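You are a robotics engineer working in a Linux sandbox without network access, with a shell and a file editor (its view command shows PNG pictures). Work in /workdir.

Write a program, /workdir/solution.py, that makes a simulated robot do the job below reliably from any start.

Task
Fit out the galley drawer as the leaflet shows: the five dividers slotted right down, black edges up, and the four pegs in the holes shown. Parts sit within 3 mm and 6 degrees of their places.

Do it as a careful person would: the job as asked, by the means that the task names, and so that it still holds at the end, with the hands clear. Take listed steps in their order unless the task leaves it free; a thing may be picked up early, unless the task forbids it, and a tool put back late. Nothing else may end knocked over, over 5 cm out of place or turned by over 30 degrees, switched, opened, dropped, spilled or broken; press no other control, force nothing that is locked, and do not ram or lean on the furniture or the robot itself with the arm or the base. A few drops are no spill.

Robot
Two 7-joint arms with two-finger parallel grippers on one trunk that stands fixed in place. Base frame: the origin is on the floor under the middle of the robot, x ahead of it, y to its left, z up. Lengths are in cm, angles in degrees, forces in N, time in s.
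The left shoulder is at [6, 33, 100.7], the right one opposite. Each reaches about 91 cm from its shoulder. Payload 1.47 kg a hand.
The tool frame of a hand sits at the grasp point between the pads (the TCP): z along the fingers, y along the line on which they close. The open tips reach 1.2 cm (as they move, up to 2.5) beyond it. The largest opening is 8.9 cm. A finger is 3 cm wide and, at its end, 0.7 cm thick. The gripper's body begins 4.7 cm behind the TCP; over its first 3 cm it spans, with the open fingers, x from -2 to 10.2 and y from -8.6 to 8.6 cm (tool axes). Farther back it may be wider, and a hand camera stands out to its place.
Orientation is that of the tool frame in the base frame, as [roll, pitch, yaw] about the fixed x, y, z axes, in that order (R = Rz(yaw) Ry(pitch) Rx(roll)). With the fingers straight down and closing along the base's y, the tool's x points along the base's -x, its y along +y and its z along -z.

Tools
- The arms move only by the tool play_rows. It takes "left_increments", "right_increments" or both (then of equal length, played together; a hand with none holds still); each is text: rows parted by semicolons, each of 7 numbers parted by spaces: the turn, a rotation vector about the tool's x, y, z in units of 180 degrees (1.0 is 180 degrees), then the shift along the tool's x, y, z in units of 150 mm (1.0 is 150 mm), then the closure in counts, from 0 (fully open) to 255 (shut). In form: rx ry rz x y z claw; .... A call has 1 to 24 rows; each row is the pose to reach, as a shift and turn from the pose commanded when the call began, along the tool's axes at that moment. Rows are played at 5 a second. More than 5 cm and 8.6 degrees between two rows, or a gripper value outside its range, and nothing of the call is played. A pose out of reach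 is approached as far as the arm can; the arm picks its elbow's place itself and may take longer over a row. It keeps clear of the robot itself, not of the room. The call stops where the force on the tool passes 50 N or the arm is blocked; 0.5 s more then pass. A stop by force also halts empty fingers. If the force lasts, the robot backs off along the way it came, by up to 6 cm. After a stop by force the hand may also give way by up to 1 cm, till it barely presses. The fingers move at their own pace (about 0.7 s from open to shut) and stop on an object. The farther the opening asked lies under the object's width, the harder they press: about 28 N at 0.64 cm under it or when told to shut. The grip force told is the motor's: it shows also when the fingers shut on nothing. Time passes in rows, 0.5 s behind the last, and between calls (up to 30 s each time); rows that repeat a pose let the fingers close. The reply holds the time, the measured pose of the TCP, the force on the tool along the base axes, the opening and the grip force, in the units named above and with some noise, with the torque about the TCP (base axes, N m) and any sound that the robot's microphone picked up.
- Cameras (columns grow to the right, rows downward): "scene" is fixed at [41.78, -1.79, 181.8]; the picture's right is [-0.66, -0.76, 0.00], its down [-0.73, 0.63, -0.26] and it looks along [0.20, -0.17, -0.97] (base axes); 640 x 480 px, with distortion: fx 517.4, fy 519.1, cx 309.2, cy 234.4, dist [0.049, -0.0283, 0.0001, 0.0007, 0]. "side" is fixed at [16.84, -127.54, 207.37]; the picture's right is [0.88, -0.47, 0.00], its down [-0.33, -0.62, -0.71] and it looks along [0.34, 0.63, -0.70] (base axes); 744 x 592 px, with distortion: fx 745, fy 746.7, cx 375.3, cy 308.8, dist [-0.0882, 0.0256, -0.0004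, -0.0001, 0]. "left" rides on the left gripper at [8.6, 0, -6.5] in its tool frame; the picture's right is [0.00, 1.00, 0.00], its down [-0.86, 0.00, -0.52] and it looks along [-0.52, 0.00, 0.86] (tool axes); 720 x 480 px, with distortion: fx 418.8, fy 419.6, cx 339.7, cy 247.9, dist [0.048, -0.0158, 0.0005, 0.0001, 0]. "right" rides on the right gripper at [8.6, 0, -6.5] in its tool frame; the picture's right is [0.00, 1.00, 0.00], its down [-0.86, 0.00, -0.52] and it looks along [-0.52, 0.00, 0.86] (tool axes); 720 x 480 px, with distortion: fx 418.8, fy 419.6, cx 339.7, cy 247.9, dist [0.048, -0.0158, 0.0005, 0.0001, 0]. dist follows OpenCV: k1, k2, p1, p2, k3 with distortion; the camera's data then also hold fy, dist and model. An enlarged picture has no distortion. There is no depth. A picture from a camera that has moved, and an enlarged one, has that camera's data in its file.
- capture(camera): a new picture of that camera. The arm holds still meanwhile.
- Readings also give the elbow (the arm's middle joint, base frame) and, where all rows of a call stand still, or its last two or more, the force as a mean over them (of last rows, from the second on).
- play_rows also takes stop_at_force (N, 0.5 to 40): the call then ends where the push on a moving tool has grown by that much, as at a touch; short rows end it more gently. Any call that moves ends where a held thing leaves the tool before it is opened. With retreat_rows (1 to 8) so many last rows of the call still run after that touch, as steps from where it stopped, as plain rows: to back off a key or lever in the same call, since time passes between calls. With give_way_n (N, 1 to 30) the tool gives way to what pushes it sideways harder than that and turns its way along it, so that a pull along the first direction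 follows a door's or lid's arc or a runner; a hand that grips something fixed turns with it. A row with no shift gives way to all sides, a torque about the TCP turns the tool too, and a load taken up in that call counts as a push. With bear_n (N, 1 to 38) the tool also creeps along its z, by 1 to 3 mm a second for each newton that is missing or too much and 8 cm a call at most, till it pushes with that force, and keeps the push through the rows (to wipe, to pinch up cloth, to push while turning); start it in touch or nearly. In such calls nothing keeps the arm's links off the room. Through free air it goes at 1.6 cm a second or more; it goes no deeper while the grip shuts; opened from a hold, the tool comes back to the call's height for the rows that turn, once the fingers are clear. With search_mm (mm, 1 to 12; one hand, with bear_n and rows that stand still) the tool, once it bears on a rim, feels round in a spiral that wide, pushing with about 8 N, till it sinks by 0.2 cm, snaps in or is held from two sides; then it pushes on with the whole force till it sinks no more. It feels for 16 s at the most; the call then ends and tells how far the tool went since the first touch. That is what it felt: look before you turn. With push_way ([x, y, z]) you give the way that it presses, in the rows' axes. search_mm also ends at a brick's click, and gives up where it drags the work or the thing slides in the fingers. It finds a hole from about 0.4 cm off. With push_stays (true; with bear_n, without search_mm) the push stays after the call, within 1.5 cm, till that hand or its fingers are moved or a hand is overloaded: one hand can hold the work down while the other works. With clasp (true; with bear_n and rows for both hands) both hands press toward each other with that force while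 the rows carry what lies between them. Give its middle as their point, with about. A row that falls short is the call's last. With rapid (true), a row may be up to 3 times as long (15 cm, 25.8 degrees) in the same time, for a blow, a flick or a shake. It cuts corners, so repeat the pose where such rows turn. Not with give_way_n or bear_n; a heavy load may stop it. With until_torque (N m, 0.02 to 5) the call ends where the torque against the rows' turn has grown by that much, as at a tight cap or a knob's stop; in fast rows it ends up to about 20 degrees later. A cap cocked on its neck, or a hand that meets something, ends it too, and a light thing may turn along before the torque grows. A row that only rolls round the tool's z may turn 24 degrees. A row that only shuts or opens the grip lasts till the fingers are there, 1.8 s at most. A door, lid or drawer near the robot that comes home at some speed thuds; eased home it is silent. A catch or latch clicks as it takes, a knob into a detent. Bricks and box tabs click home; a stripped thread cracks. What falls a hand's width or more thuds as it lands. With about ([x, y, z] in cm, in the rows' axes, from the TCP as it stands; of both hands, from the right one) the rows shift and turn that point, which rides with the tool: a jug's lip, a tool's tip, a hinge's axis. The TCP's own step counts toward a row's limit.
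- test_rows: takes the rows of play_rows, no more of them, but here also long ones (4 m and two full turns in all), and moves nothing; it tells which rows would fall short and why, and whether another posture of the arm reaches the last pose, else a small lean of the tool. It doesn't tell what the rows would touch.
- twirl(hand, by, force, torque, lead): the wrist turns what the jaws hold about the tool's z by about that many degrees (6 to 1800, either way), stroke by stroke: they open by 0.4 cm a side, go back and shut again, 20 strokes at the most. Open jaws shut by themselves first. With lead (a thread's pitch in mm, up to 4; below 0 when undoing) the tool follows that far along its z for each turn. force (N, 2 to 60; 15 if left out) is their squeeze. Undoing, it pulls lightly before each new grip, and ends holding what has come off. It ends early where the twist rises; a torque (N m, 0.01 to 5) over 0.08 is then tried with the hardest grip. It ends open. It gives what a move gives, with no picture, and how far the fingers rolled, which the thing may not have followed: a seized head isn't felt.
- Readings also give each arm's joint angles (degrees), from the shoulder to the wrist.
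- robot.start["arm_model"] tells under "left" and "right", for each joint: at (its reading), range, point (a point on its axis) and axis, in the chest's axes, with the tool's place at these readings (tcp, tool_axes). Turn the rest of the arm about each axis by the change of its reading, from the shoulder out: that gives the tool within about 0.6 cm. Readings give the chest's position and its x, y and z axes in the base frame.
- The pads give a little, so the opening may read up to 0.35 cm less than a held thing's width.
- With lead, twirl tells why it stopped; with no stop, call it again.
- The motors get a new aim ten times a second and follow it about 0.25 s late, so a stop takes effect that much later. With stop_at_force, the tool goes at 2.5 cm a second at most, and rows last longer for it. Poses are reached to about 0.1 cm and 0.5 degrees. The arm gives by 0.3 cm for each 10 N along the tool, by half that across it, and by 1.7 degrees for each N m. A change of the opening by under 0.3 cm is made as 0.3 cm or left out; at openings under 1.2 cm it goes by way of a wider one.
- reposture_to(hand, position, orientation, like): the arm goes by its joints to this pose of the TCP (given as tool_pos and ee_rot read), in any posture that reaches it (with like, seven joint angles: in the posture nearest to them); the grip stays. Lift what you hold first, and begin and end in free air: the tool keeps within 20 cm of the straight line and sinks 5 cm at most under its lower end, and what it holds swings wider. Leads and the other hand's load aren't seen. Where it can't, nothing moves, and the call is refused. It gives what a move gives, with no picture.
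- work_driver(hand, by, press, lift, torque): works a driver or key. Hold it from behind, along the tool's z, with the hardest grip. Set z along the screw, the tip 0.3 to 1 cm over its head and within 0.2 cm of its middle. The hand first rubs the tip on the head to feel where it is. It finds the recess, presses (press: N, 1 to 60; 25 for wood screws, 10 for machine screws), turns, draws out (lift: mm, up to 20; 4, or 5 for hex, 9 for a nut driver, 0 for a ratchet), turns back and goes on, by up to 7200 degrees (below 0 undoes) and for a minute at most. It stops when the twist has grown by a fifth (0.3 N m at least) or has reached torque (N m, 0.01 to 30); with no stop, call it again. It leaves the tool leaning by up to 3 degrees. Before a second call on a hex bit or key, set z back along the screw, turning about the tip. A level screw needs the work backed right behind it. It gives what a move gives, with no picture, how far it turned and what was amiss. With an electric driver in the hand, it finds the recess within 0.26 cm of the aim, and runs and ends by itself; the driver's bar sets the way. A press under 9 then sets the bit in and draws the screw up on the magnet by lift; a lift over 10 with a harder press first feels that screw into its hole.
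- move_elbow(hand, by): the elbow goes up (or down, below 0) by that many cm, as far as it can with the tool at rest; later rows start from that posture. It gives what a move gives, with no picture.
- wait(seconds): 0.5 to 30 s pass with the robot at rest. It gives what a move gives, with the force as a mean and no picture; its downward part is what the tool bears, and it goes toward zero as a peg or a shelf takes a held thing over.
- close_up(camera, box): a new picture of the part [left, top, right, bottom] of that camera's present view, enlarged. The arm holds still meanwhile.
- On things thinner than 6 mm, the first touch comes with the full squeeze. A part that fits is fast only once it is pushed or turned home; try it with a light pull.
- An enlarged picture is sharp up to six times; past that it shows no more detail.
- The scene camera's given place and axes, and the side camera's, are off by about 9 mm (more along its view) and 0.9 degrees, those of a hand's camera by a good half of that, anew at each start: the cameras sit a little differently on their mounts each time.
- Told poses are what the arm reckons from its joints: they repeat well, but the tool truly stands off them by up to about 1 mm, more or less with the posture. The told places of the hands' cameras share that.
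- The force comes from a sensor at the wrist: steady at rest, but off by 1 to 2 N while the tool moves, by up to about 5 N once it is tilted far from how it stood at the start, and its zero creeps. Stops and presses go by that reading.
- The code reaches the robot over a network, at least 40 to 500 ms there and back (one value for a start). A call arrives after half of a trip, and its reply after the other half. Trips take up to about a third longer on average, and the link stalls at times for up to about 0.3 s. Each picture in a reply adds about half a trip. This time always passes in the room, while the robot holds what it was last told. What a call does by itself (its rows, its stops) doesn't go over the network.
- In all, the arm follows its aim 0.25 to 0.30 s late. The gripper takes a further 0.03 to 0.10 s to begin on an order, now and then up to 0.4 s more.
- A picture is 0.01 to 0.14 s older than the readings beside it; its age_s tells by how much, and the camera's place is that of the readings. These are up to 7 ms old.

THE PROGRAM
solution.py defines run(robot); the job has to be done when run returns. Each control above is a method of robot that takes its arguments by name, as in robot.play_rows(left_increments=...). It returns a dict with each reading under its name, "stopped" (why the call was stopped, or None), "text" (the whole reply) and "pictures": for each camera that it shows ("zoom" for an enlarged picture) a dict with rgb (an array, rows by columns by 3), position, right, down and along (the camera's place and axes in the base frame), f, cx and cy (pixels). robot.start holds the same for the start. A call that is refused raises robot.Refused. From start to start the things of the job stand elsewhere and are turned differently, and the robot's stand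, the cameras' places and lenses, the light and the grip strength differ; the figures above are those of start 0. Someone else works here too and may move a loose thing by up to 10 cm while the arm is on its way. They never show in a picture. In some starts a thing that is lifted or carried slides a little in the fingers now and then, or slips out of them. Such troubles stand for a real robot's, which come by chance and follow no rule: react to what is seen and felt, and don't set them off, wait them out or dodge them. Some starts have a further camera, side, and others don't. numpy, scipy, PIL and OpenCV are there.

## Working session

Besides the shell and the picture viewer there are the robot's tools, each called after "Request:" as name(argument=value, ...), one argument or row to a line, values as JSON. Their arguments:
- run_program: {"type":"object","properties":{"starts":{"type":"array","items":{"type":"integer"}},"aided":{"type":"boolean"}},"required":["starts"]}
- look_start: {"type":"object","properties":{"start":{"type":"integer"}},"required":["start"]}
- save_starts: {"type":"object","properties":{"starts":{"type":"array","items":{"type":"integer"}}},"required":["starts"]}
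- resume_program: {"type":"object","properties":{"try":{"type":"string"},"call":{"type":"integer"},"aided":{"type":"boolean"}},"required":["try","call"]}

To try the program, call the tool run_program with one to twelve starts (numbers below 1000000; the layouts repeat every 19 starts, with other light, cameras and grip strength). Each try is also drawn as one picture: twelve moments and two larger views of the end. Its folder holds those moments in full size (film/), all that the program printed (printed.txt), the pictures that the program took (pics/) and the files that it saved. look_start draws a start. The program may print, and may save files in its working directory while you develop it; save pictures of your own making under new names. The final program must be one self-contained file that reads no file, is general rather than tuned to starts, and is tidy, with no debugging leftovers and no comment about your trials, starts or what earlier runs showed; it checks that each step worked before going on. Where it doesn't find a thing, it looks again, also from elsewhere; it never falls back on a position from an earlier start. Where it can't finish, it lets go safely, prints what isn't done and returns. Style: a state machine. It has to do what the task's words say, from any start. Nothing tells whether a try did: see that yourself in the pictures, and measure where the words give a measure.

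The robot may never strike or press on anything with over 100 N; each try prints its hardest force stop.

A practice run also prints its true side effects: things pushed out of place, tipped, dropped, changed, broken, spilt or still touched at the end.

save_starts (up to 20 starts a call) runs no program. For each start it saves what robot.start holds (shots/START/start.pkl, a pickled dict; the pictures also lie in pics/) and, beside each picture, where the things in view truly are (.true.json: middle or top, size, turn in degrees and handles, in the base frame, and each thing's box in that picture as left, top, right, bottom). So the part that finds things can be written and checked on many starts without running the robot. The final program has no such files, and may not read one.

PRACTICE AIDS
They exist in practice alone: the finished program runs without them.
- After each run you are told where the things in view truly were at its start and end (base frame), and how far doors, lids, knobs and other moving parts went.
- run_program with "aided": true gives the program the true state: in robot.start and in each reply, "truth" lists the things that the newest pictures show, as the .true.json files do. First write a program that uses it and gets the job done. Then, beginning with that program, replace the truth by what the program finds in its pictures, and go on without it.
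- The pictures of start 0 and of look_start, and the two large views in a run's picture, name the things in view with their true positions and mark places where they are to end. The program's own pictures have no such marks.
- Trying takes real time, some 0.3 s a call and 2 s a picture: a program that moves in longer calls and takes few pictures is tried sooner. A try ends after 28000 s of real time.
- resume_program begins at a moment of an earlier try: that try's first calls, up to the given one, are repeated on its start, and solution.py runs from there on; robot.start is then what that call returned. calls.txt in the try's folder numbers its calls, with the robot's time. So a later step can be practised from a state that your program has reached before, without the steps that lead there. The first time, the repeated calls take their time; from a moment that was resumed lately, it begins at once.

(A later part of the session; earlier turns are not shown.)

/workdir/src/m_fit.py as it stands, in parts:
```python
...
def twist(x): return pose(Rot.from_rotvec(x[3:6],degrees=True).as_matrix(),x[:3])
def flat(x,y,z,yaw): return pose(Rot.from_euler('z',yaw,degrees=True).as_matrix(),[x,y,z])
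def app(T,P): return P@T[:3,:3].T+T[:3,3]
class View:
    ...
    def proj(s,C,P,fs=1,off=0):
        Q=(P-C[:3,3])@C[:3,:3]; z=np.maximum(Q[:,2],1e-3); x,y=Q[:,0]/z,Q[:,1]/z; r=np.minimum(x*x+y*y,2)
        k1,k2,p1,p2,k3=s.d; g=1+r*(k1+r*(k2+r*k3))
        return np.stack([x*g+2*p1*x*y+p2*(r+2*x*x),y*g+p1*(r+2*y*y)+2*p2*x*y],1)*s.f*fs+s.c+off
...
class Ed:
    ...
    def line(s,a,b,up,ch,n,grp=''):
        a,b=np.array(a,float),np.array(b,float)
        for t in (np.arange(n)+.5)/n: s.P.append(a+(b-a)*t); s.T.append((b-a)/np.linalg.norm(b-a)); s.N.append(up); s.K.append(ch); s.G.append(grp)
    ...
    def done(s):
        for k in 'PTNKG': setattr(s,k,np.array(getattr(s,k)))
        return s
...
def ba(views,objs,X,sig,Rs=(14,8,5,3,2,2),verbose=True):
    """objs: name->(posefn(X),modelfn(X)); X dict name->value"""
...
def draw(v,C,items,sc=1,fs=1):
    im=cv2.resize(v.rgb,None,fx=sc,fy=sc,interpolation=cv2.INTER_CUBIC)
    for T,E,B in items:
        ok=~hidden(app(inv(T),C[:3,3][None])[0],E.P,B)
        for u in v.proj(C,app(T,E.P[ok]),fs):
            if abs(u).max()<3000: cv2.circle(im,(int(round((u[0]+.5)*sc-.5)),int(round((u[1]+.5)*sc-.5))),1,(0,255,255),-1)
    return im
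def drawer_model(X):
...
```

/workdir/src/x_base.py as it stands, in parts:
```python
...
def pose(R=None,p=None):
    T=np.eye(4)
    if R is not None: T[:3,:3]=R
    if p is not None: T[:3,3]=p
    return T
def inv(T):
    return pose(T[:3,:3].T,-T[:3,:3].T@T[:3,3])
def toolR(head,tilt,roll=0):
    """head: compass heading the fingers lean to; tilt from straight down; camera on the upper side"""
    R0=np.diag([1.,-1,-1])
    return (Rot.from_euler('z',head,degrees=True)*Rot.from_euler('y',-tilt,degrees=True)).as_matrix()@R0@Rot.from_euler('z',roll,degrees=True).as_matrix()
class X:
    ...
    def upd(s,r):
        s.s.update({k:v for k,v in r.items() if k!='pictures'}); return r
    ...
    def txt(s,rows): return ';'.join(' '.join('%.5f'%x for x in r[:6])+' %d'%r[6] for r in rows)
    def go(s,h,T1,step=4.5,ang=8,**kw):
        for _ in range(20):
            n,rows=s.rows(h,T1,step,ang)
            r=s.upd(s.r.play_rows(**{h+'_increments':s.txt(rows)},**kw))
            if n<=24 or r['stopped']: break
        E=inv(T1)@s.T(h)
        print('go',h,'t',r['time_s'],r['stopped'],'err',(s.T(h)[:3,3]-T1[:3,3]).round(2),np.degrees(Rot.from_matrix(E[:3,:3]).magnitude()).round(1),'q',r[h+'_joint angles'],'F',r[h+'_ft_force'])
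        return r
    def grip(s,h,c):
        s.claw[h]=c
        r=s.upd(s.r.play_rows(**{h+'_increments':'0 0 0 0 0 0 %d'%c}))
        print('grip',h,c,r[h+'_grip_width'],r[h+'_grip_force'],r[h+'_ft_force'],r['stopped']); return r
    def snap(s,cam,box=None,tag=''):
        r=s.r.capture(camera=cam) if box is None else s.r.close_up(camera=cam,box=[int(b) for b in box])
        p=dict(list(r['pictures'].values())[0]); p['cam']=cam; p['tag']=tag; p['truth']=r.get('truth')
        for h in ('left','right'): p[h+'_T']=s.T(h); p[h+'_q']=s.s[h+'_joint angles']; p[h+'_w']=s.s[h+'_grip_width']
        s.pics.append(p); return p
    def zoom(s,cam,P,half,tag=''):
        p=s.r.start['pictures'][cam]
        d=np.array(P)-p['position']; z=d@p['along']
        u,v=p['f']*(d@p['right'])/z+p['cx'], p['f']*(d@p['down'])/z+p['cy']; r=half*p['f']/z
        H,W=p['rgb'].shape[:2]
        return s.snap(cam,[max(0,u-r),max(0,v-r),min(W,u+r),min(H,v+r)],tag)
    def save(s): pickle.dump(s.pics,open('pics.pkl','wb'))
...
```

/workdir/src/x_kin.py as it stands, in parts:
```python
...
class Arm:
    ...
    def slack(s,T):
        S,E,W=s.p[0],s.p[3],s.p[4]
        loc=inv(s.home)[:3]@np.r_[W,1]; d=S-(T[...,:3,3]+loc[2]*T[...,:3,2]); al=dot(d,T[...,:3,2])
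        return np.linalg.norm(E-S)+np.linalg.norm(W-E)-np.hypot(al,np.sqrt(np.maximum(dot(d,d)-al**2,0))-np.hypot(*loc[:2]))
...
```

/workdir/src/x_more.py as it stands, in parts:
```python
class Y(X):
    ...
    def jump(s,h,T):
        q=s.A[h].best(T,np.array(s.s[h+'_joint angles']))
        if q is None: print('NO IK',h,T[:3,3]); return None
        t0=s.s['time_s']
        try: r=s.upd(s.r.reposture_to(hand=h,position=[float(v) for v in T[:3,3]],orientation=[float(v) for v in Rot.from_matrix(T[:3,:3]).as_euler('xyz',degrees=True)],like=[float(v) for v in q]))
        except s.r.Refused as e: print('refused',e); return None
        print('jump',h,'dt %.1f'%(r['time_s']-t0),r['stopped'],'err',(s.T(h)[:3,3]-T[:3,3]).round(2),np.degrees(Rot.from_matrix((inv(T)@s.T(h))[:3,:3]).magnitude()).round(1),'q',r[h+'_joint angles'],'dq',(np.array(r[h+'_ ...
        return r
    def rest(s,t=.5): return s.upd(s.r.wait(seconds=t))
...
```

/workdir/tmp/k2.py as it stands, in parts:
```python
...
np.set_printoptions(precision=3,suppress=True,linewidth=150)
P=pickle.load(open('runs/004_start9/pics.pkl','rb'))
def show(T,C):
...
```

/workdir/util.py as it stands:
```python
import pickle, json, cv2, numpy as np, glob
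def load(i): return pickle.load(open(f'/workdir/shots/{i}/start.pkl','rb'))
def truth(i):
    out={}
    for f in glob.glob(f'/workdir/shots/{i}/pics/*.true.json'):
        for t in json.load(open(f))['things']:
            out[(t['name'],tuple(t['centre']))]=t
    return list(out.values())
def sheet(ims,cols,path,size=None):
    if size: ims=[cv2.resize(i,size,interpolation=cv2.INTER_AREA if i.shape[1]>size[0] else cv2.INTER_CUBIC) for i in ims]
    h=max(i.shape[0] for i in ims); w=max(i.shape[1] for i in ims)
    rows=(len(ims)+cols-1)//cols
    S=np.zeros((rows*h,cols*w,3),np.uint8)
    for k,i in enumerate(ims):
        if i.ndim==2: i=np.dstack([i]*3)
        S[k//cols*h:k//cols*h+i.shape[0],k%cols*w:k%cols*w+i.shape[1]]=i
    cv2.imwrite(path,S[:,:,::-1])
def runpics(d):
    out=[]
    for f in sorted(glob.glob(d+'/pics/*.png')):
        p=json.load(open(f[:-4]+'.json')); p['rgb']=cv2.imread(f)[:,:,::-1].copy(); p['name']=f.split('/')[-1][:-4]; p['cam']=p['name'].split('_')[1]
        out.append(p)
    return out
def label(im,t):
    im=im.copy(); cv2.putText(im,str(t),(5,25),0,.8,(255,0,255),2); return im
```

View /workdir/tmp/a.png

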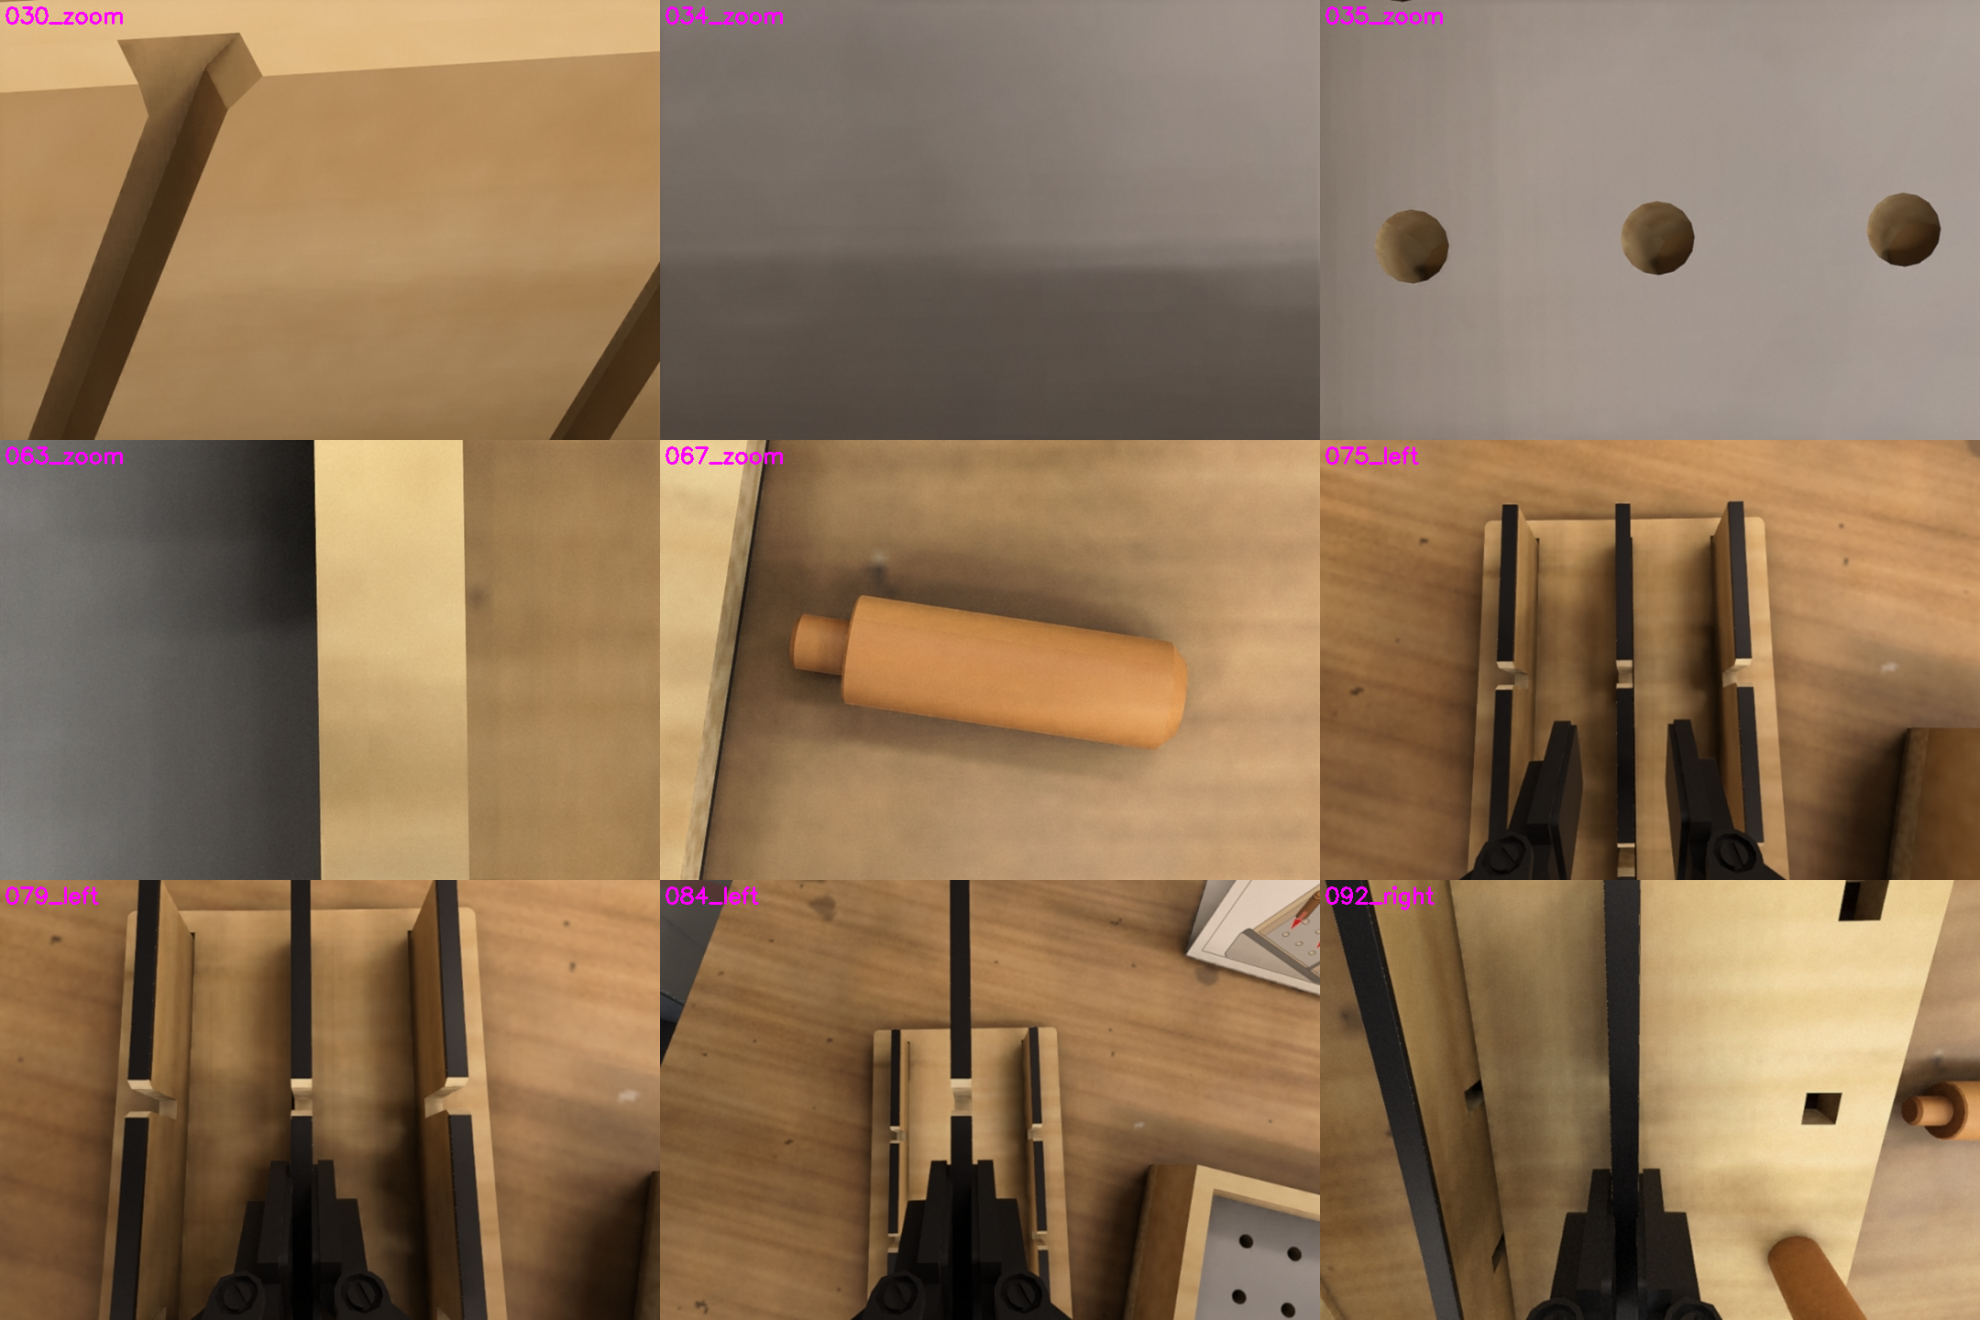

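```bash
cd /workdir; cat > tmp/m2.py <<'E'
import sys; sys.path.insert(0,"/workdir")
exec(open('/workdir/src/m_fit.py').read())
from util import *
np.set_printoptions(precision=3,suppress=True,linewidth=150)
P={p['name']:p for p in runpics('runs/005_start9')}
P['025_zoom']['cam']='left'
X0=pickle.load(open('tmp/X.pkl','rb'))
for names,ini in ((['006_left','010_left','013_left','017_left','020_left','024_left','025_zoom'],{}),(['040_right','044_right','047_right','051_right','055_right','058_right'],dict(x=65.15,y=-2.9,yaw=-89))):
    V=[View(P[k]) for k in names]; X=dict(X0); X.update(ini); X.update(du=3.5,dv=4,gd=6)
    sig=dict(A=.3,B=.3,a=.3,b=.3,H=.4,F=.3,hu=.4,hr=.05,p0=.3,p1=.3,PH=.1,g0=.3,gw=.1,ev=.2,x=.3,y=.3,z=.01,yaw=1)
    c=V[0].cam
    for k in range(6): sig[f'{c}{k}']=1
    objs={'d':(lambda X:flat(X['x'],X['y'],X['z'],X['yaw']),drawer_model)}
    ba(V,objs,X,{k:sig[k] for k in sig if k in('x','y','yaw') or k.startswith(c)},Rs=(12,8,5))
    X[c+'f']=0; sig[c+'f']=.01; X['zoff']=0; sig['zoff']=.001
    for j in range(len(V)):
        for k in range(6): X[f'v{j}_{k}']=0; sig[f'v{j}_{k}']=.1 if k<3 else .2
    X,S,cam,intr,obs,e=ba(V,objs,X,sig,Rs=(5,3,2,2))
    print({k:round(float(v),3) for k,v in X.items() if k in sig and k[0]!='v'})
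    for j in range(len(V)):
        x=np.array([X[f'v{j}_{k}'] for k in range(6)]); R=V[j].told[:3,:3]; print(x,' world',R@x[:3],R@x[3:])
    E=drawer_model(X)[0]; G=np.concatenate([E.G[o[2]] for o in obs]); print({g:(int((G==g).sum()),np.median(abs(e[G==g])).round(2),np.mean(abs(e[G==g])>1).round(2)) for g in set(G)})
print({k:v for k,v in P['025_zoom'].items() if k!='rgb'},{k:v for k,v in P['024_left'].items() if k!='rgb'},{k:v for k,v in P['067_zoom'].items() if k!='rgb'})
E
python3 tmp/m2.py
```

```text
med 0.338 2646
med 0.086 2632
{'A': 17.211, 'B': 12.006, 'a': 15.989, 'b': 10.786, 'H': 6.76, 'F': 1.567, 'hu': -13.502, 'hr': 0.495, 'p0': 12.006, 'p1': 13.487, 'PH': 7.768, 'g0': -2.007, 'gw': 0.696, 'ev': 3.598, 'x': 68.833, 'y': -2.622, 'z': 74.0, 'yaw': -90.596, 'left0': 0.376, 'left1': -0.163, 'left2': -1.041, 'left3': -0.272, 'left4': -0.123, 'left5': 0.806, 'leftf': -0.002, 'zoff': -0.0}
[-0.039  0.025  0.012  0.057  0.059  0.013]  world [-0.006  0.045 -0.012] [-0.077 -0.027 -0.013]
[ 0.041 -0.009  0.013 -0.046 -0.04  -0.013]  world [ 0.02  -0.038 -0.009] [0.025 0.051 0.026]
[ 0.002 -0.02  -0.018 -0.021  0.037 -0.007]  world [ 0.005 -0.013  0.024] [-0.     0.043 -0.006]
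[-0.005 -0.005 -0.021  0.067 -0.021 -0.005]  world [0.005 0.001 0.022] [-0.069 -0.007  0.012]
[ 0.012 -0.029  0.029  0.033 -0.03   0.003]  world [ 0.011 -0.017 -0.037] [ 0.014 -0.04  -0.013]
[-0.006  0.016 -0.006 -0.051  0.004  0.005]  world [-0.014  0.012 -0.004] [ 0.017  0.048 -0.007]
[-0.006  0.022 -0.01  -0.041 -0.003  0.005]  world [-0.021  0.014 -0.004] [ 0.019  0.037 -0.003]
{np.str_('panel'): (124, np.float64(0.08), np.float64(0.0)), np.str_('floor'): (397, np.float64(0.16), np.float64(0.05)), np.str_('in'): (394, np.float64(0.07), np.float64(0.03)), np.str_('hole'): (915, np.float64(0.09), np.float64(0.0)), np.str_('out'): (260, np.float64(0.07), np.float64(0.0)), np.str_('groove'): (542, np.float64(0.08), np.float64(0.01))}
med 0.2 2073
med 0.087 2062
{'A': 17.205, 'B': 12.006, 'a': 15.987, 'b': 10.786, 'H': 6.718, 'F': 1.519, 'hu': -13.503, 'hr': 0.496, 'p0': 11.994, 'p1': 13.47, 'PH': 7.731, 'g0': -2.003, 'gw': 0.704, 'ev': 3.6, 'x': 65.19, 'y': -2.972, 'z': 73.999, 'yaw': -89.131, 'right0': 0.218, 'right1': -0.296, 'right2': 0.095, 'right3': -0.31, 'right4': -0.059, 'right5': 0.224, 'rightf': -0.002, 'zoff': 0.0}
[-0.013  0.015  0.007  0.041  0.027  0.006]  world [-0.019  0.005 -0.007] [-0.008 -0.049 -0.006]
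[ 0.02   0.002  0.012  0.005 -0.027 -0.021]  world [-0.001 -0.02  -0.012] [ 0.018 -0.008  0.029]
[-0.004 -0.01   0.009 -0.025  0.031  0.014]  world [ 0.003  0.013 -0.005] [-0.034 -0.009 -0.024]
[ 0.003 -0.001 -0.025 -0.064  0.005 -0.024]  world [ 0.004 -0.006  0.024] [-0.061 -0.023  0.021]
[-0.007  0.017 -0.015  0.111 -0.03   0.011]  world [-0.012  0.003  0.02 ] [ 0.061 -0.096 -0.021]
[ 0.001 -0.023  0.012 -0.069 -0.003  0.02 ]  world [0.024 0.008 0.003] [-0.011  0.069 -0.015]
{np.str_('panel'): (48, np.float64(0.06), np.float64(0.0)), np.str_('floor'): (321, np.float64(0.16), np.float64(0.02)), np.str_('in'): (284, np.float64(0.07), np.float64(0.03)), np.str_('hole'): (821, np.float64(0.08), np.float64(0.0)), np.str_('out'): (231, np.float64(0.07), np.float64(0.0)), np.str_('groove'): (357, np.float64(0.09), np.float64(0.0))}
{'position': [55.25, 2.19, 98.67], 'right': [-0.3437, -0.9391, 0.0001], 'down': [-0.7808, 0.2858, -0.5555], 'along': [0.5217, -0.191, -0.8314], 'f': 427.3, 'cx': 340.9, 'cy': 248.9, 'age_s': 0.028, 'name': '025_zoom', 'cam': 'left'} {'position': [55.25, 2.19, 98.67], 'right': [-0.3437, -0.9391, 0.0001], 'down': [-0.7808, 0.2858, -0.5555], 'along': [0.5217, -0.191, -0.8314], 'f': 418.8, 'cx': 339.7, 'cy': 247.9, 'fy': 419.6, 'dist': [0.048, -0.0158, 0.0005, 0.0001, 0], 'model': 'radial', 'age_s': 0.038, 'name': '024_left', 'cam': 'left'} {'position': [69.52, -47.87, 94.96], 'right': [0.0026, -1.0, 0.0019], 'down': [-1.0, -0.0026, 0.0002], 'along': [-0.0002, -0.0019, -1.0], 'f': 1201.4, 'cx': 359.1, 'cy': 236.5, 'age_s': 0.032, 'name': '067_zoom', 'cam': 'zoom'}
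```

```bash
cd /workdir; cat > tmp/m3.py <<'E'
import sys; sys.path.insert(0,"/workdir")
exec(open('/workdir/src/m_fit.py').read())
from util import *
np.set_printoptions(precision=2,suppress=True,linewidth=150)
P={p['name']:p for p in runpics('runs/005_start9')}; Q=pickle.load(open('runs/004_start9/pics.pkl','rb'))
cal={'left':[0.376,-0.163,-1.041,-0.272,-0.123,0.806],'right':[0.218,-0.296,0.095,-0.31,-0.059,0.224]}
def C(v): return v.told@twist(np.array(cal[v.cam]))
def rect(v,T,xr,yr,r=.02):
    xs,ys=np.meshgrid(np.arange(*xr,r),np.arange(yr[1],yr[0],-r)); uv=v.proj(C(v),app(T,np.stack([xs.ravel(),ys.ravel(),0*xs.ravel()],1))).astype(np.float32)
    im=cv2.remap(v.rgb,uv[:,0].reshape(xs.shape),uv[:,1].reshape(xs.shape),cv2.INTER_CUBIC)
    for x in range(int(np.ceil(xr[0])),int(xr[1])+1): cv2.line(im,(int((x-xr[0])/r),0),(int((x-xr[0])/r),14 if x%5 else 30),(0,255,255),1); cv2.putText(im,str(x),(int((x-xr[0])/r)+2,24),0,.35,(0,255,255))
    for y in range(int(np.ceil(yr[0])),int(yr[1])+1): cv2.line(im,(0,int((yr[1]-y)/r)),(14,int((yr[1]-y)/r)),(0,255,255),1); cv2.putText(im,str(y),(16,int((yr[1]-y)/r)+3),0,.35,(0,255,255))
    return im
up=pose(Rot.from_euler('x',90,degrees=True).as_matrix())
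a=rect(View(Q[11]),flat(71.7,28.5,79.4,16)@pose(None,[0,.3,0])@up,(-13,13),(-5,1))
b=rect(View(Q[17]),flat(69.0,-34.5,79.4,-9)@pose(None,[0,-.3,0])@up,(-13,13),(-5,1))
c=rect(View(P['075_left']),flat(71.7,28.5,79.4,16),(-13,13),(-1.5,1.5))
P['067_zoom']['cam']='right'
d=rect(View(P['067_zoom']),flat(69.5,-47.9,75,-99),(-4.5,4.5),(-1.3,1.3),.02*9/26)
cv2.imwrite('tmp/a.png',np.vstack([i[:,:1299] for i in(a,b,c,d)])[:,:,::-1])
E
python3 tmp/m3.py
```

```text
(no output)
```

View /workdir/tmp/a.png

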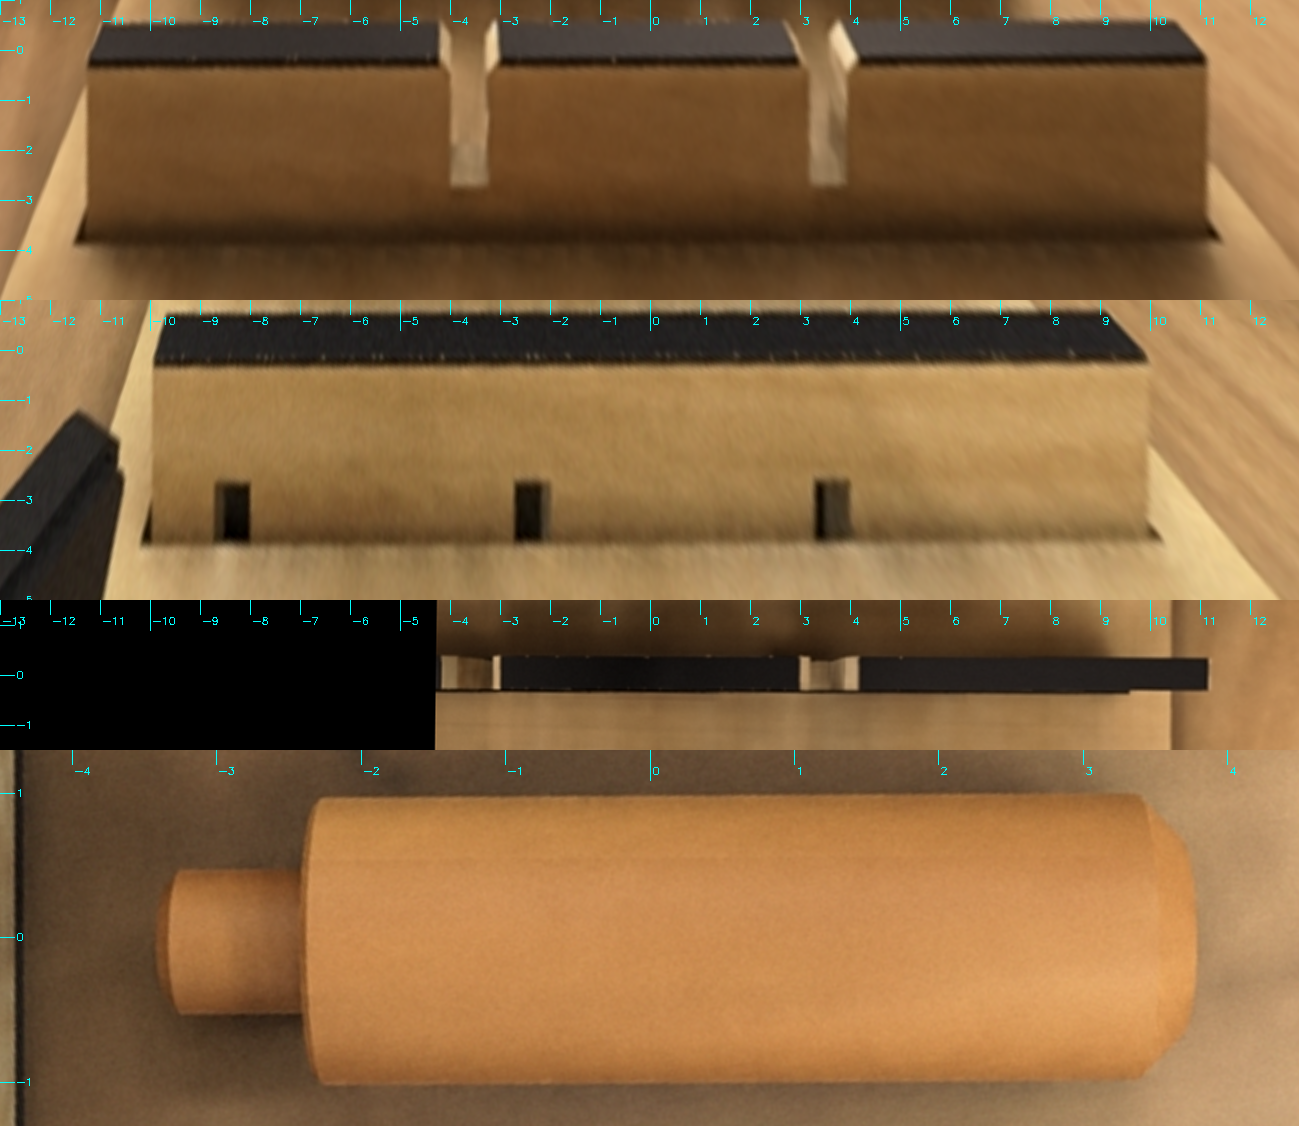

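```bash
cd /workdir; cat > tmp/m4.py <<'E'
import sys; sys.path.insert(0,"/workdir")
exec(open('/workdir/src/m_fit.py').read())
from util import *
from scipy.optimize import least_squares
np.set_printoptions(precision=2,suppress=True,linewidth=150)
D=dict(A=17.2,B=12,a=16,b=10.8,H=6.8,F=1.6,hu=-13.5,du=3.5,dv=4,hr=.5,p0=12,p1=13.5,PH=7.8,g0=-2,gd=6,gw=.7,ev=3.6)
def leaf(X):
    E=Ed(); W,H,a=X['W']/2,X['LH'],np.radians(X['lean']); up=np.array([0,np.cos(a),np.sin(a)]); o=np.array([0,0,X['z0']])
    E.line(o+[-W,0,0],o+[W,0,0],up,'blue',30); E.line(o+up*H+[-W,0,0],o+up*H+[W,0,0],-up,'blue',30)
    for s in(-1,1): E.line(o+[s*W,0,0],o+up*H+[s*W,0,0],[-s,0,0],'blue',24)
    return E.done(),[]
ims=[]
for i,corn in((11,[(140,43),(349,17),(351,134),(172,162)]),):
    s=load(i); t=[t for t in truth(i) if t['name']=='galley drawer'][0]
    V=[View(dict(s['pictures'][c],cam=c)) for c in('scene','side')]
    T=flat(t['centre'][0],t['centre'][1],74,t['yaw'])@pose(None,[0,1.05,0])
    X=dict(D,x=T[0,3],y=T[1,3],yaw=t['yaw']); sig={}
    for c in('scene','side'):
        for k in range(6): X[f'{c}{k}']=0; sig[f'{c}{k}']=.7
    objs={'d':(lambda X:flat(X['x'],X['y'],74,X['yaw']),drawer_model)}
    X,S,cam,*_=ba(V,objs,X,sig,Rs=(14,14,12,10,8,5,3,2,2))
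    C=cam(X,0,V[0])
    def pts(p):
        W,H,a=p[3]/2,p[4],np.radians(p[5]); up=np.array([0,np.cos(a),np.sin(a)])*H
        return app(flat(p[0],p[1],74,p[2]),np.array([up+[-W,0,0],up+[W,0,0],[W,0,0],[-W,0,0]]))
    p=least_squares(lambda p:(V[0].proj(C,pts(p))-corn).ravel(),[90,0,-90,37,27,60]).x; print(p)
    X.update(lx=p[0],ly=p[1],lyaw=p[2],W=p[3],LH=p[4],lean=p[5],z0=0.1); sig.update(lx=2,ly=2,lyaw=3,W=2,LH=2,lean=5)
    objs['l']=(lambda X:flat(X['lx'],X['ly'],74,X['lyaw']),leaf)
    X,S,cam,*_=ba(V,objs,X,sig,Rs=(8,5,3,2,2)); print({k:round(float(X[k]),2) for k in sig})
    ims+=[draw(v,cam(X,j,v),[(o[0](X),)+o[1](X) for o in objs.values()]) for j,v in enumerate(V)]
sheet(ims,2,'tmp/a.png')
E
python3 tmp/m4.py
```

```text
med 0.224 856
[ 90.94  -1.96 -92.72  42.28  29.56  60.09]
med 0.202 1071
{'scene0': -0.63, 'scene1': -0.1, 'scene2': -0.16, 'scene3': -0.1, 'scene4': 0.55, 'scene5': -0.71, 'side0': -0.76, 'side1': 0.25, 'side2': -1.42, 'side3': 0.24, 'side4': 0.17, 'side5': 0.27, 'lx': 90.25, 'ly': -1.88, 'lyaw': -92.62, 'W': 42.12, 'LH': 30.38, 'lean': 60.52}
```

View /workdir/tmp/a.png

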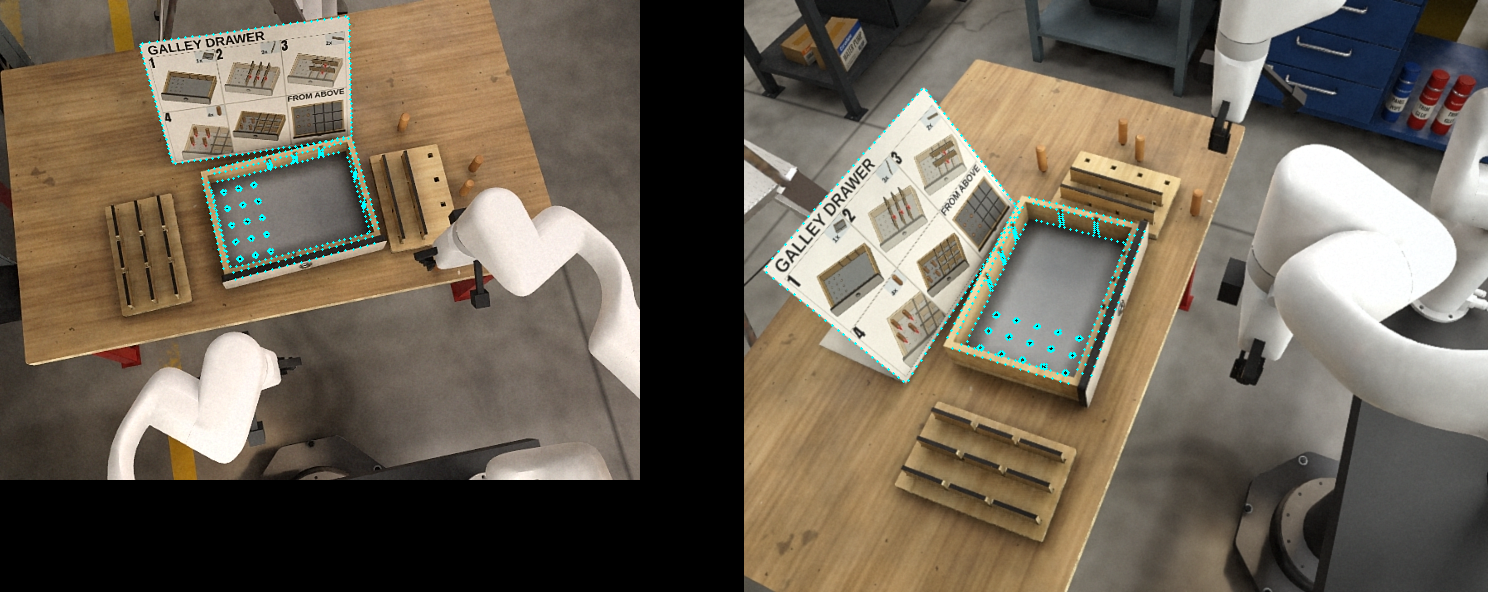

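```bash
cd /workdir; cat > src/e3.py <<'E'
def run(robot):
    x=Y(robot); np.set_printoptions(precision=2,suppress=True,linewidth=150)
    def err(h,T): return np.r_[x.T(h)[:3,3]-T[:3,3],Rot.from_matrix(x.T(h)[:3,:3]@T[:3,:3].T).as_rotvec(degrees=True)]
    def mount(h,p):
        M=inv(x.T(h))@pose(np.column_stack([p['right'],p['down'],p['along']]),p['position']); return np.r_[M[:3,3],Rot.from_matrix(M[:3,:3]).as_euler('xyz',degrees=True)]
    def play(h,T,**k):
        n,rows=x.rows(h,T,**k); return x.upd(robot.play_rows(**{h+'_increments':x.txt(rows)}))
    try:
        x.jump('right',pose(toolR(0,30),[50,-45,105]))
        for T in(pose(toolR(0,30),[60,20,100]),pose(toolR(-90,45),[74,10,95])):
            x.jump('left',T)
            for k in range(2): x.rest(1); print(' rest',err('left',T))
            print(' mount',mount('left',x.snap('left')))
            for k in range(3): play('left',T); print(' servo',err('left',T))
            x.rest(1); print(' rest',err('left',T)); print(' mount',mount('left',x.snap('left')))
            for k in range(3):
                T=pose(T[:3,:3],T[:3,3]-[0,0,1.5]); x.upd(robot.play_rows(left_increments=x.txt(x.rows('left',T,step=.3,T0=pose(T[:3,:3],T[:3,3]+[0,0,1.5]))[1]))); print(' down',err('left',T))
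        x.jump('left',pose(toolR(0,30),[50,40,105]))
        for tilt,z in((0,95),(45,95),(75,92)):
            x.jump('right',pose(toolR(0,tilt),[68,-45,z])); xs=np.arange(68,100,.05); sl=x.A['right'].slack(np.array([pose(toolR(0,tilt),[v,-45,z]) for v in xs]))
            for s in(2,1.2,.6,.2):
                T=pose(toolR(0,tilt),[xs[abs(sl-s).argmin()],-45,z]); r=robot.test_rows(right_increments=x.txt(x.rows('right',T)[1])); print(tilt,s,r['text'][:140])
            for s in(1.2,.5):
                x.jump('right',pose(toolR(0,tilt),[xs[abs(sl-s).argmin()],-45,z]))
        x.jump('right',pose(toolR(0,30),[50,-45,105]))
        x.grip('left',198); x.grip('right',198)
        L=pose(toolR(-70,55),[58,3,100]); R=pose(toolR(70,55),[58,-3,100]); print('facing')
        x.jump('left',pose(L[:3,:3],L[:3,3]+[0,6,0])); x.jump('right',pose(R[:3,:3],R[:3,3]-[0,6,0])); x.go('left',L); x.go('right',R,step=1)
        x.zoom('side',[58,0,103],16,'both'); x.zoom('scene',[58,0,103],16,'both'); x.snap('left',tag='both')
        x.go('right',pose(R[:3,:3],R[:3,3]+[0,.6,0]),step=.2); x.zoom('side',[58,0,100],6,'both')
        x.go('right',pose(R[:3,:3],R[:3,3]-[0,8,0])); x.grip('left',0); x.grip('right',240); x.zoom('side',[58,0,105],22,'both'); x.zoom('scene',[58,0,105],22,'both')
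    finally: x.save()
E
cat src/x_base.py src/x_kin.py src/x_more.py src/e3.py > solution.py
```

```text
(no output)
```

Request:
run_program(
  starts=[9],
)

```text
start 9: the program ran to its end; ended at 73 s after 64 calls; force stops 0; side effects: none; picture: runs/006_start9/film.png
truly, at the start (base frame, cm): galley drawer middle [67.8, -2.7, 77.9], turned -91.0 degrees; cross divider middle [70.3, 33.3, 76.9], turned 16.0 degrees; cross divider middle [71.7, 28.5, 76.9], turned 16.0 degrees; cross divider middle [73.0, 23.7, 76.9], turned 16.0 degrees; comb divider middle [69.8, -29.5, 76.9], turned -9.0 degrees; comb divider middle [69.0, -34.5, 76.9], turned -9.0 degrees; bowl peg middle [77.3, -50.9, 77.5], turned 48.0 degrees; bowl peg middle [65.1, -40.2, 78.3], turned -99.0 degrees; bowl peg middle [69.5, -47.9, 75.0], turned 171.0 degrees; bowl peg middle [85.1, -29.8, 77.5], turned 46.0 degrees; parts board middle [71.7, 28.5, 74.9], turned -74.0 degrees
truly, at the end (base frame, cm): galley drawer middle [67.8, -2.7, 77.9], turned -91.0 degrees; cross divider middle [70.3, 33.3, 76.9], turned 16.0 degrees; cross divider middle [71.7, 28.5, 76.9], turned 16.0 degrees; cross divider middle [73.0, 23.7, 76.9], turned 16.0 degrees; comb divider middle [69.8, -29.5, 76.9], turned -9.0 degrees; comb divider middle [69.0, -34.5, 76.9], turned -9.0 degrees; bowl peg middle [77.3, -50.9, 77.5], turned 48.0 degrees; bowl peg middle [65.1, -40.2, 78.3], turned -99.0 degrees; bowl peg middle [69.5, -47.9, 75.0], turned 171.0 degrees; bowl peg middle [85.1, -29.8, 77.5], turned 46.0 degrees; parts board middle [68.9, -35.0, 74.9], turned -99.0 degrees; parts board middle [71.7, 28.5, 74.9], turned -74.0 degrees
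[-4.2, 34.1, -10.0, 73.0, 5.9, 73.6, -14.2] dq [ 0.  0. -0. -0.  0.  0. -0.]
0 2 every row is in reach
0 1.2 every row is in reach
0 0.6 every row is in reach
0 0.2 every row is in reach
jump right dt 1.5 None err [-0.02 -0.01 -0.03] 0.1 q [-8.5, 50.6, -4.0, 45.0, 3.2, 84.6, -11.3] dq [ 0.  0. -1. -0.  1.  0. -0.]
jump right dt 0.9 None err [-0.04  0.01  0.04] 0.1 q [-8.7, 54.7, -3.9, 37.7, 3.2, 87.7, -11.0] dq [-0. -0.  0.  0. -0. -0.  0.]
jump right dt 2.4 None err [-0.07 -0.02  0.  ] 0.4 q [-20.2, 14.3, 14.3, 119.9, 55.0, 2.3, -61.9] dq [-3.  0.  3.  0. -0. -1.  0.]
45 2 every row is in reach
45 1.2 every row is in reach
45 0.6 every row is in reach
45 0.2 every row is in reach
jump right dt 2.5 None err [0.01 0.01 0.04] 0.2 q [-7.7, 62.2, -2.6, 44.2, 16.0, 30.0, -18.5] dq [-0.  0.  0. -1. -0.  1.  0.]
jump right dt 0.9 None err [-0.02  0.   -0.02] 0.2 q [-7.8, 66.5, -3.0, 36.6, 15.3, 33.2, -17.2] dq [ 1. -0. -3. -0.  4.  1. -1.]
jump right dt 2.7 None err [-0.02  0.02  0.01] 0.2 q [-18.4, 34.9, -1.4, 128.2, -22.3, -59.3, 7.3] dq [-1. -0.  1.  0.  0.  0. -1.]
75 2 every row is in reach
75 1.2 every row is in reach
75 0.6 every row is in reach
75 0.2 every row is in reach
jump right dt 2.7 None err [-0.05 -0.03 -0.01] 0.3 q [-20.4, 81.0, 30.2, 41.9, -26.6, -12.3, -6.5] dq [-0.  0.  0.  0. -2. -0.  2.]
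jump right dt 0.9 None err [-0.02 -0.02 -0.05] 0.3 q [-18.8, 84.8, 36.2, 35.2, -21.2, -8.5, -17.5] dq [-0. -0.  1.  1.  1. -0. -2.]
jump right dt 3.1 None err [-0.06 -0.03  0.01] 0.1 q [-7.6, -25.0, -9.7, 138.4, 7.4, 37.7, -22.2] dq [-0. -0.  0.  0.  0. -0. -0.]
grip left 198 1.95 0.0 [-0.4, -0.5, -0.4] None
grip right 198 1.99 0.1 [-0.5, 0.2, 0.5] None
facing
jump left dt 2.6 None err [ 0.02 -0.03  0.01] 0.2 q [13.4, 4.0, -0.8, 121.3, 72.9, 46.3, -107.6] dq [-5. -0.  5.  0. -0. -0.  0.]
jump right dt 2.6 None err [-0.01  0.05 -0.06] 0.2 q [17.5, 4.0, -4.7, 121.4, 73.1, 46.1, -107.8] dq [-2. -0.  3.  0. -0. -0.  0.]
go left t 65.4 None err [-0.03  0.01 -0.09] 0.2 q [17.6, 7.0, 3.3, 118.3, 75.4, 39.7, -105.4] F [-0.2, 0.8, 0.2]
go right t 67.4 None err [ 0.07 -0.17  0.04] 0.2 q [21.3, 6.9, -0.9, 118.2, 75.8, 40.2, -105.3] F [-0.3, -3.0, 0.8]
go right t 69.0 None err [-0.01 -0.08  0.06] 0.2 q [21.7, 7.3, -0.4, 117.8, 75.8, 39.7, -105.0] F [-0.3, -3.2, 0.6]
go right t 70.2 None err [-0.09  0.25 -0.01] 0.3 q [15.5, 3.3, -5.2, 121.9, 71.8, 48.2, -108.4] F [-0.5, 0.2, -0.1]
grip left 0 8.89 0.1 [-0.1, 0.8, -0.2] None
grip right 240 0.59 0.1 [-0.6, 0.5, 0.0] None
```

```bash
cd /workdir; d=$(ls -d runs/* | tail -1); head -n 52 $d/printed.txt | cut -c1-170
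```

```text
jump right dt 3.2 None err [ 0.06 -0.03  0.04] 0.2 q [7.0, -26.7, -22.9, 138.2, -3.1, 37.4, -14.5] dq [-0.  0.  0. -0.  0. -0. -0.]
jump left dt 4.2 None err [0.01 0.02 0.02] 0.2 q [15.8, -2.2, -0.9, 125.3, -15.4, 28.6, 26.7] dq [-3.  0.  3.  0.  0. -0. -0.]
 rest [ 0.01 -0.01  0.03 -0.09  0.   -0.05]
 rest [ 0.01 -0.01  0.03 -0.09  0.   -0.05]
 mount [  8.65   0.01  -6.47 -31.17   0.    89.98]
 servo [ 0.04 -0.02 -0.07 -0.09  0.   -0.05]
 servo [-0.09  0.01  0.04 -0.09  0.   -0.05]
 servo [ 0.04 -0.02  0.02  0.43 -0.1  -0.05]
 rest [ 0.04  0.01  0.03  0.43 -0.1  -0.05]
 mount [  8.62  -0.02  -6.45 -31.16   0.02  89.98]
 down [ 0.06  0.02 -0.06  0.43 -0.1  -0.05]
 down [ 0.04  0.    0.    0.43 -0.1  -0.05]
 down [ 0.04  0.02 -0.07  0.43 -0.1  -0.05]
jump left dt 3.2 None err [-0.01  0.03  0.05] 0.0 q [-9.8, 52.7, 30.9, 58.7, 22.1, 67.0, -89.2] dq [-1.  0.  2.  0. -2. -0.  1.]
 rest [-0.03  0.02  0.02  0.1   0.07  0.03]
 rest [-0.02  0.02  0.02  0.1   0.07  0.03]
 mount [  8.6    0.01  -6.46 -31.11  -0.    89.95]
 servo [ 0.08  0.01  0.05  0.1   0.07 -0.07]
 servo [-0.04 -0.06 -0.08  0.1   0.07  0.03]
 servo [-0.03  0.05  0.04 -0.5  -0.35 -0.04]
 rest [-0.04  0.06  0.02 -0.5  -0.35  0.06]
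 mount [  8.64  -0.01  -6.46 -31.12   0.05  89.95]
 down [-0.03  0.04 -0.03 -0.5  -0.28 -0.02]
 down [-0.03  0.04 -0.05 -0.5  -0.28 -0.02]
 down [-0.03  0.03  0.01 -0.5  -0.28 -0.02]
jump left dt 2.5 None err [-0.04  0.01  0.05] 0.2 q [-11.4, -27.2, 0.5, 140.4, 9.3, 37.7, -16.6] dq [ 0. -0. -0. -0. -0.  0.  0.]
jump right dt 2.1 None err [ 0.05 -0.05 -0.05] 0.2 q [-4.2, 34.1, -10.0, 73.0, 5.9, 73.6, -14.2] dq [ 0.  0. -0. -0.  0.  0. -0.]
0 2 every row is in reach
0 1.2 every row is in reach
0 0.6 every row is in reach
0 0.2 every row is in reach
jump right dt 1.5 None err [-0.02 -0.01 -0.03] 0.1 q [-8.5, 50.6, -4.0, 45.0, 3.2, 84.6, -11.3] dq [ 0.  0. -1. -0.  1.  0. -0.]
jump right dt 0.9 None err [-0.04  0.01  0.04] 0.1 q [-8.7, 54.7, -3.9, 37.7, 3.2, 87.7, -11.0] dq [-0. -0.  0.  0. -0. -0.  0.]
jump right dt 2.4 None err [-0.07 -0.02  0.  ] 0.4 q [-20.2, 14.3, 14.3, 119.9, 55.0, 2.3, -61.9] dq [-3.  0.  3.  0. -0. -1.  0.]
45 2 every row is in reach
45 1.2 every row is in reach
45 0.6 every row is in reach
45 0.2 every row is in reach
jump right dt 2.5 None err [0.01 0.01 0.04] 0.2 q [-7.7, 62.2, -2.6, 44.2, 16.0, 30.0, -18.5] dq [-0.  0.  0. -1. -0.  1.  0.]
jump right dt 0.9 None err [-0.02  0.   -0.02] 0.2 q [-7.8, 66.5, -3.0, 36.6, 15.3, 33.2, -17.2] dq [ 1. -0. -3. -0.  4.  1. -1.]
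jump right dt 2.7 None err [-0.02  0.02  0.01] 0.2 q [-18.4, 34.9, -1.4, 128.2, -22.3, -59.3, 7.3] dq [-1. -0.  1.  0.  0.  0. -1.]
75 2 every row is in reach
75 1.2 every row is in reach
75 0.6 every row is in reach
75 0.2 every row is in reach
jump right dt 2.7 None err [-0.05 -0.03 -0.01] 0.3 q [-20.4, 81.0, 30.2, 41.9, -26.6, -12.3, -6.5] dq [-0.  0.  0.  0. -2. -0.  2.]
jump right dt 0.9 None err [-0.02 -0.02 -0.05] 0.3 q [-18.8, 84.8, 36.2, 35.2, -21.2, -8.5, -17.5] dq [-0. -0.  1.  1.  1. -0. -2.]
jump right dt 3.1 None err [-0.06 -0.03  0.01] 0.1 q [-7.6, -25.0, -9.7, 138.4, 7.4, 37.7, -22.2] dq [-0. -0.  0.  0.  0. -0. -0.]
grip left 198 1.95 0.0 [-0.4, -0.5, -0.4] None
grip right 198 1.99 0.1 [-0.5, 0.2, 0.5] None
facing
jump left dt 2.6 None err [ 0.02 -0.03  0.01] 0.2 q [13.4, 4.0, -0.8, 121.3, 72.9, 46.3, -107.6] dq [-5. -0.  5.  0. -0. -0.  0.]
```

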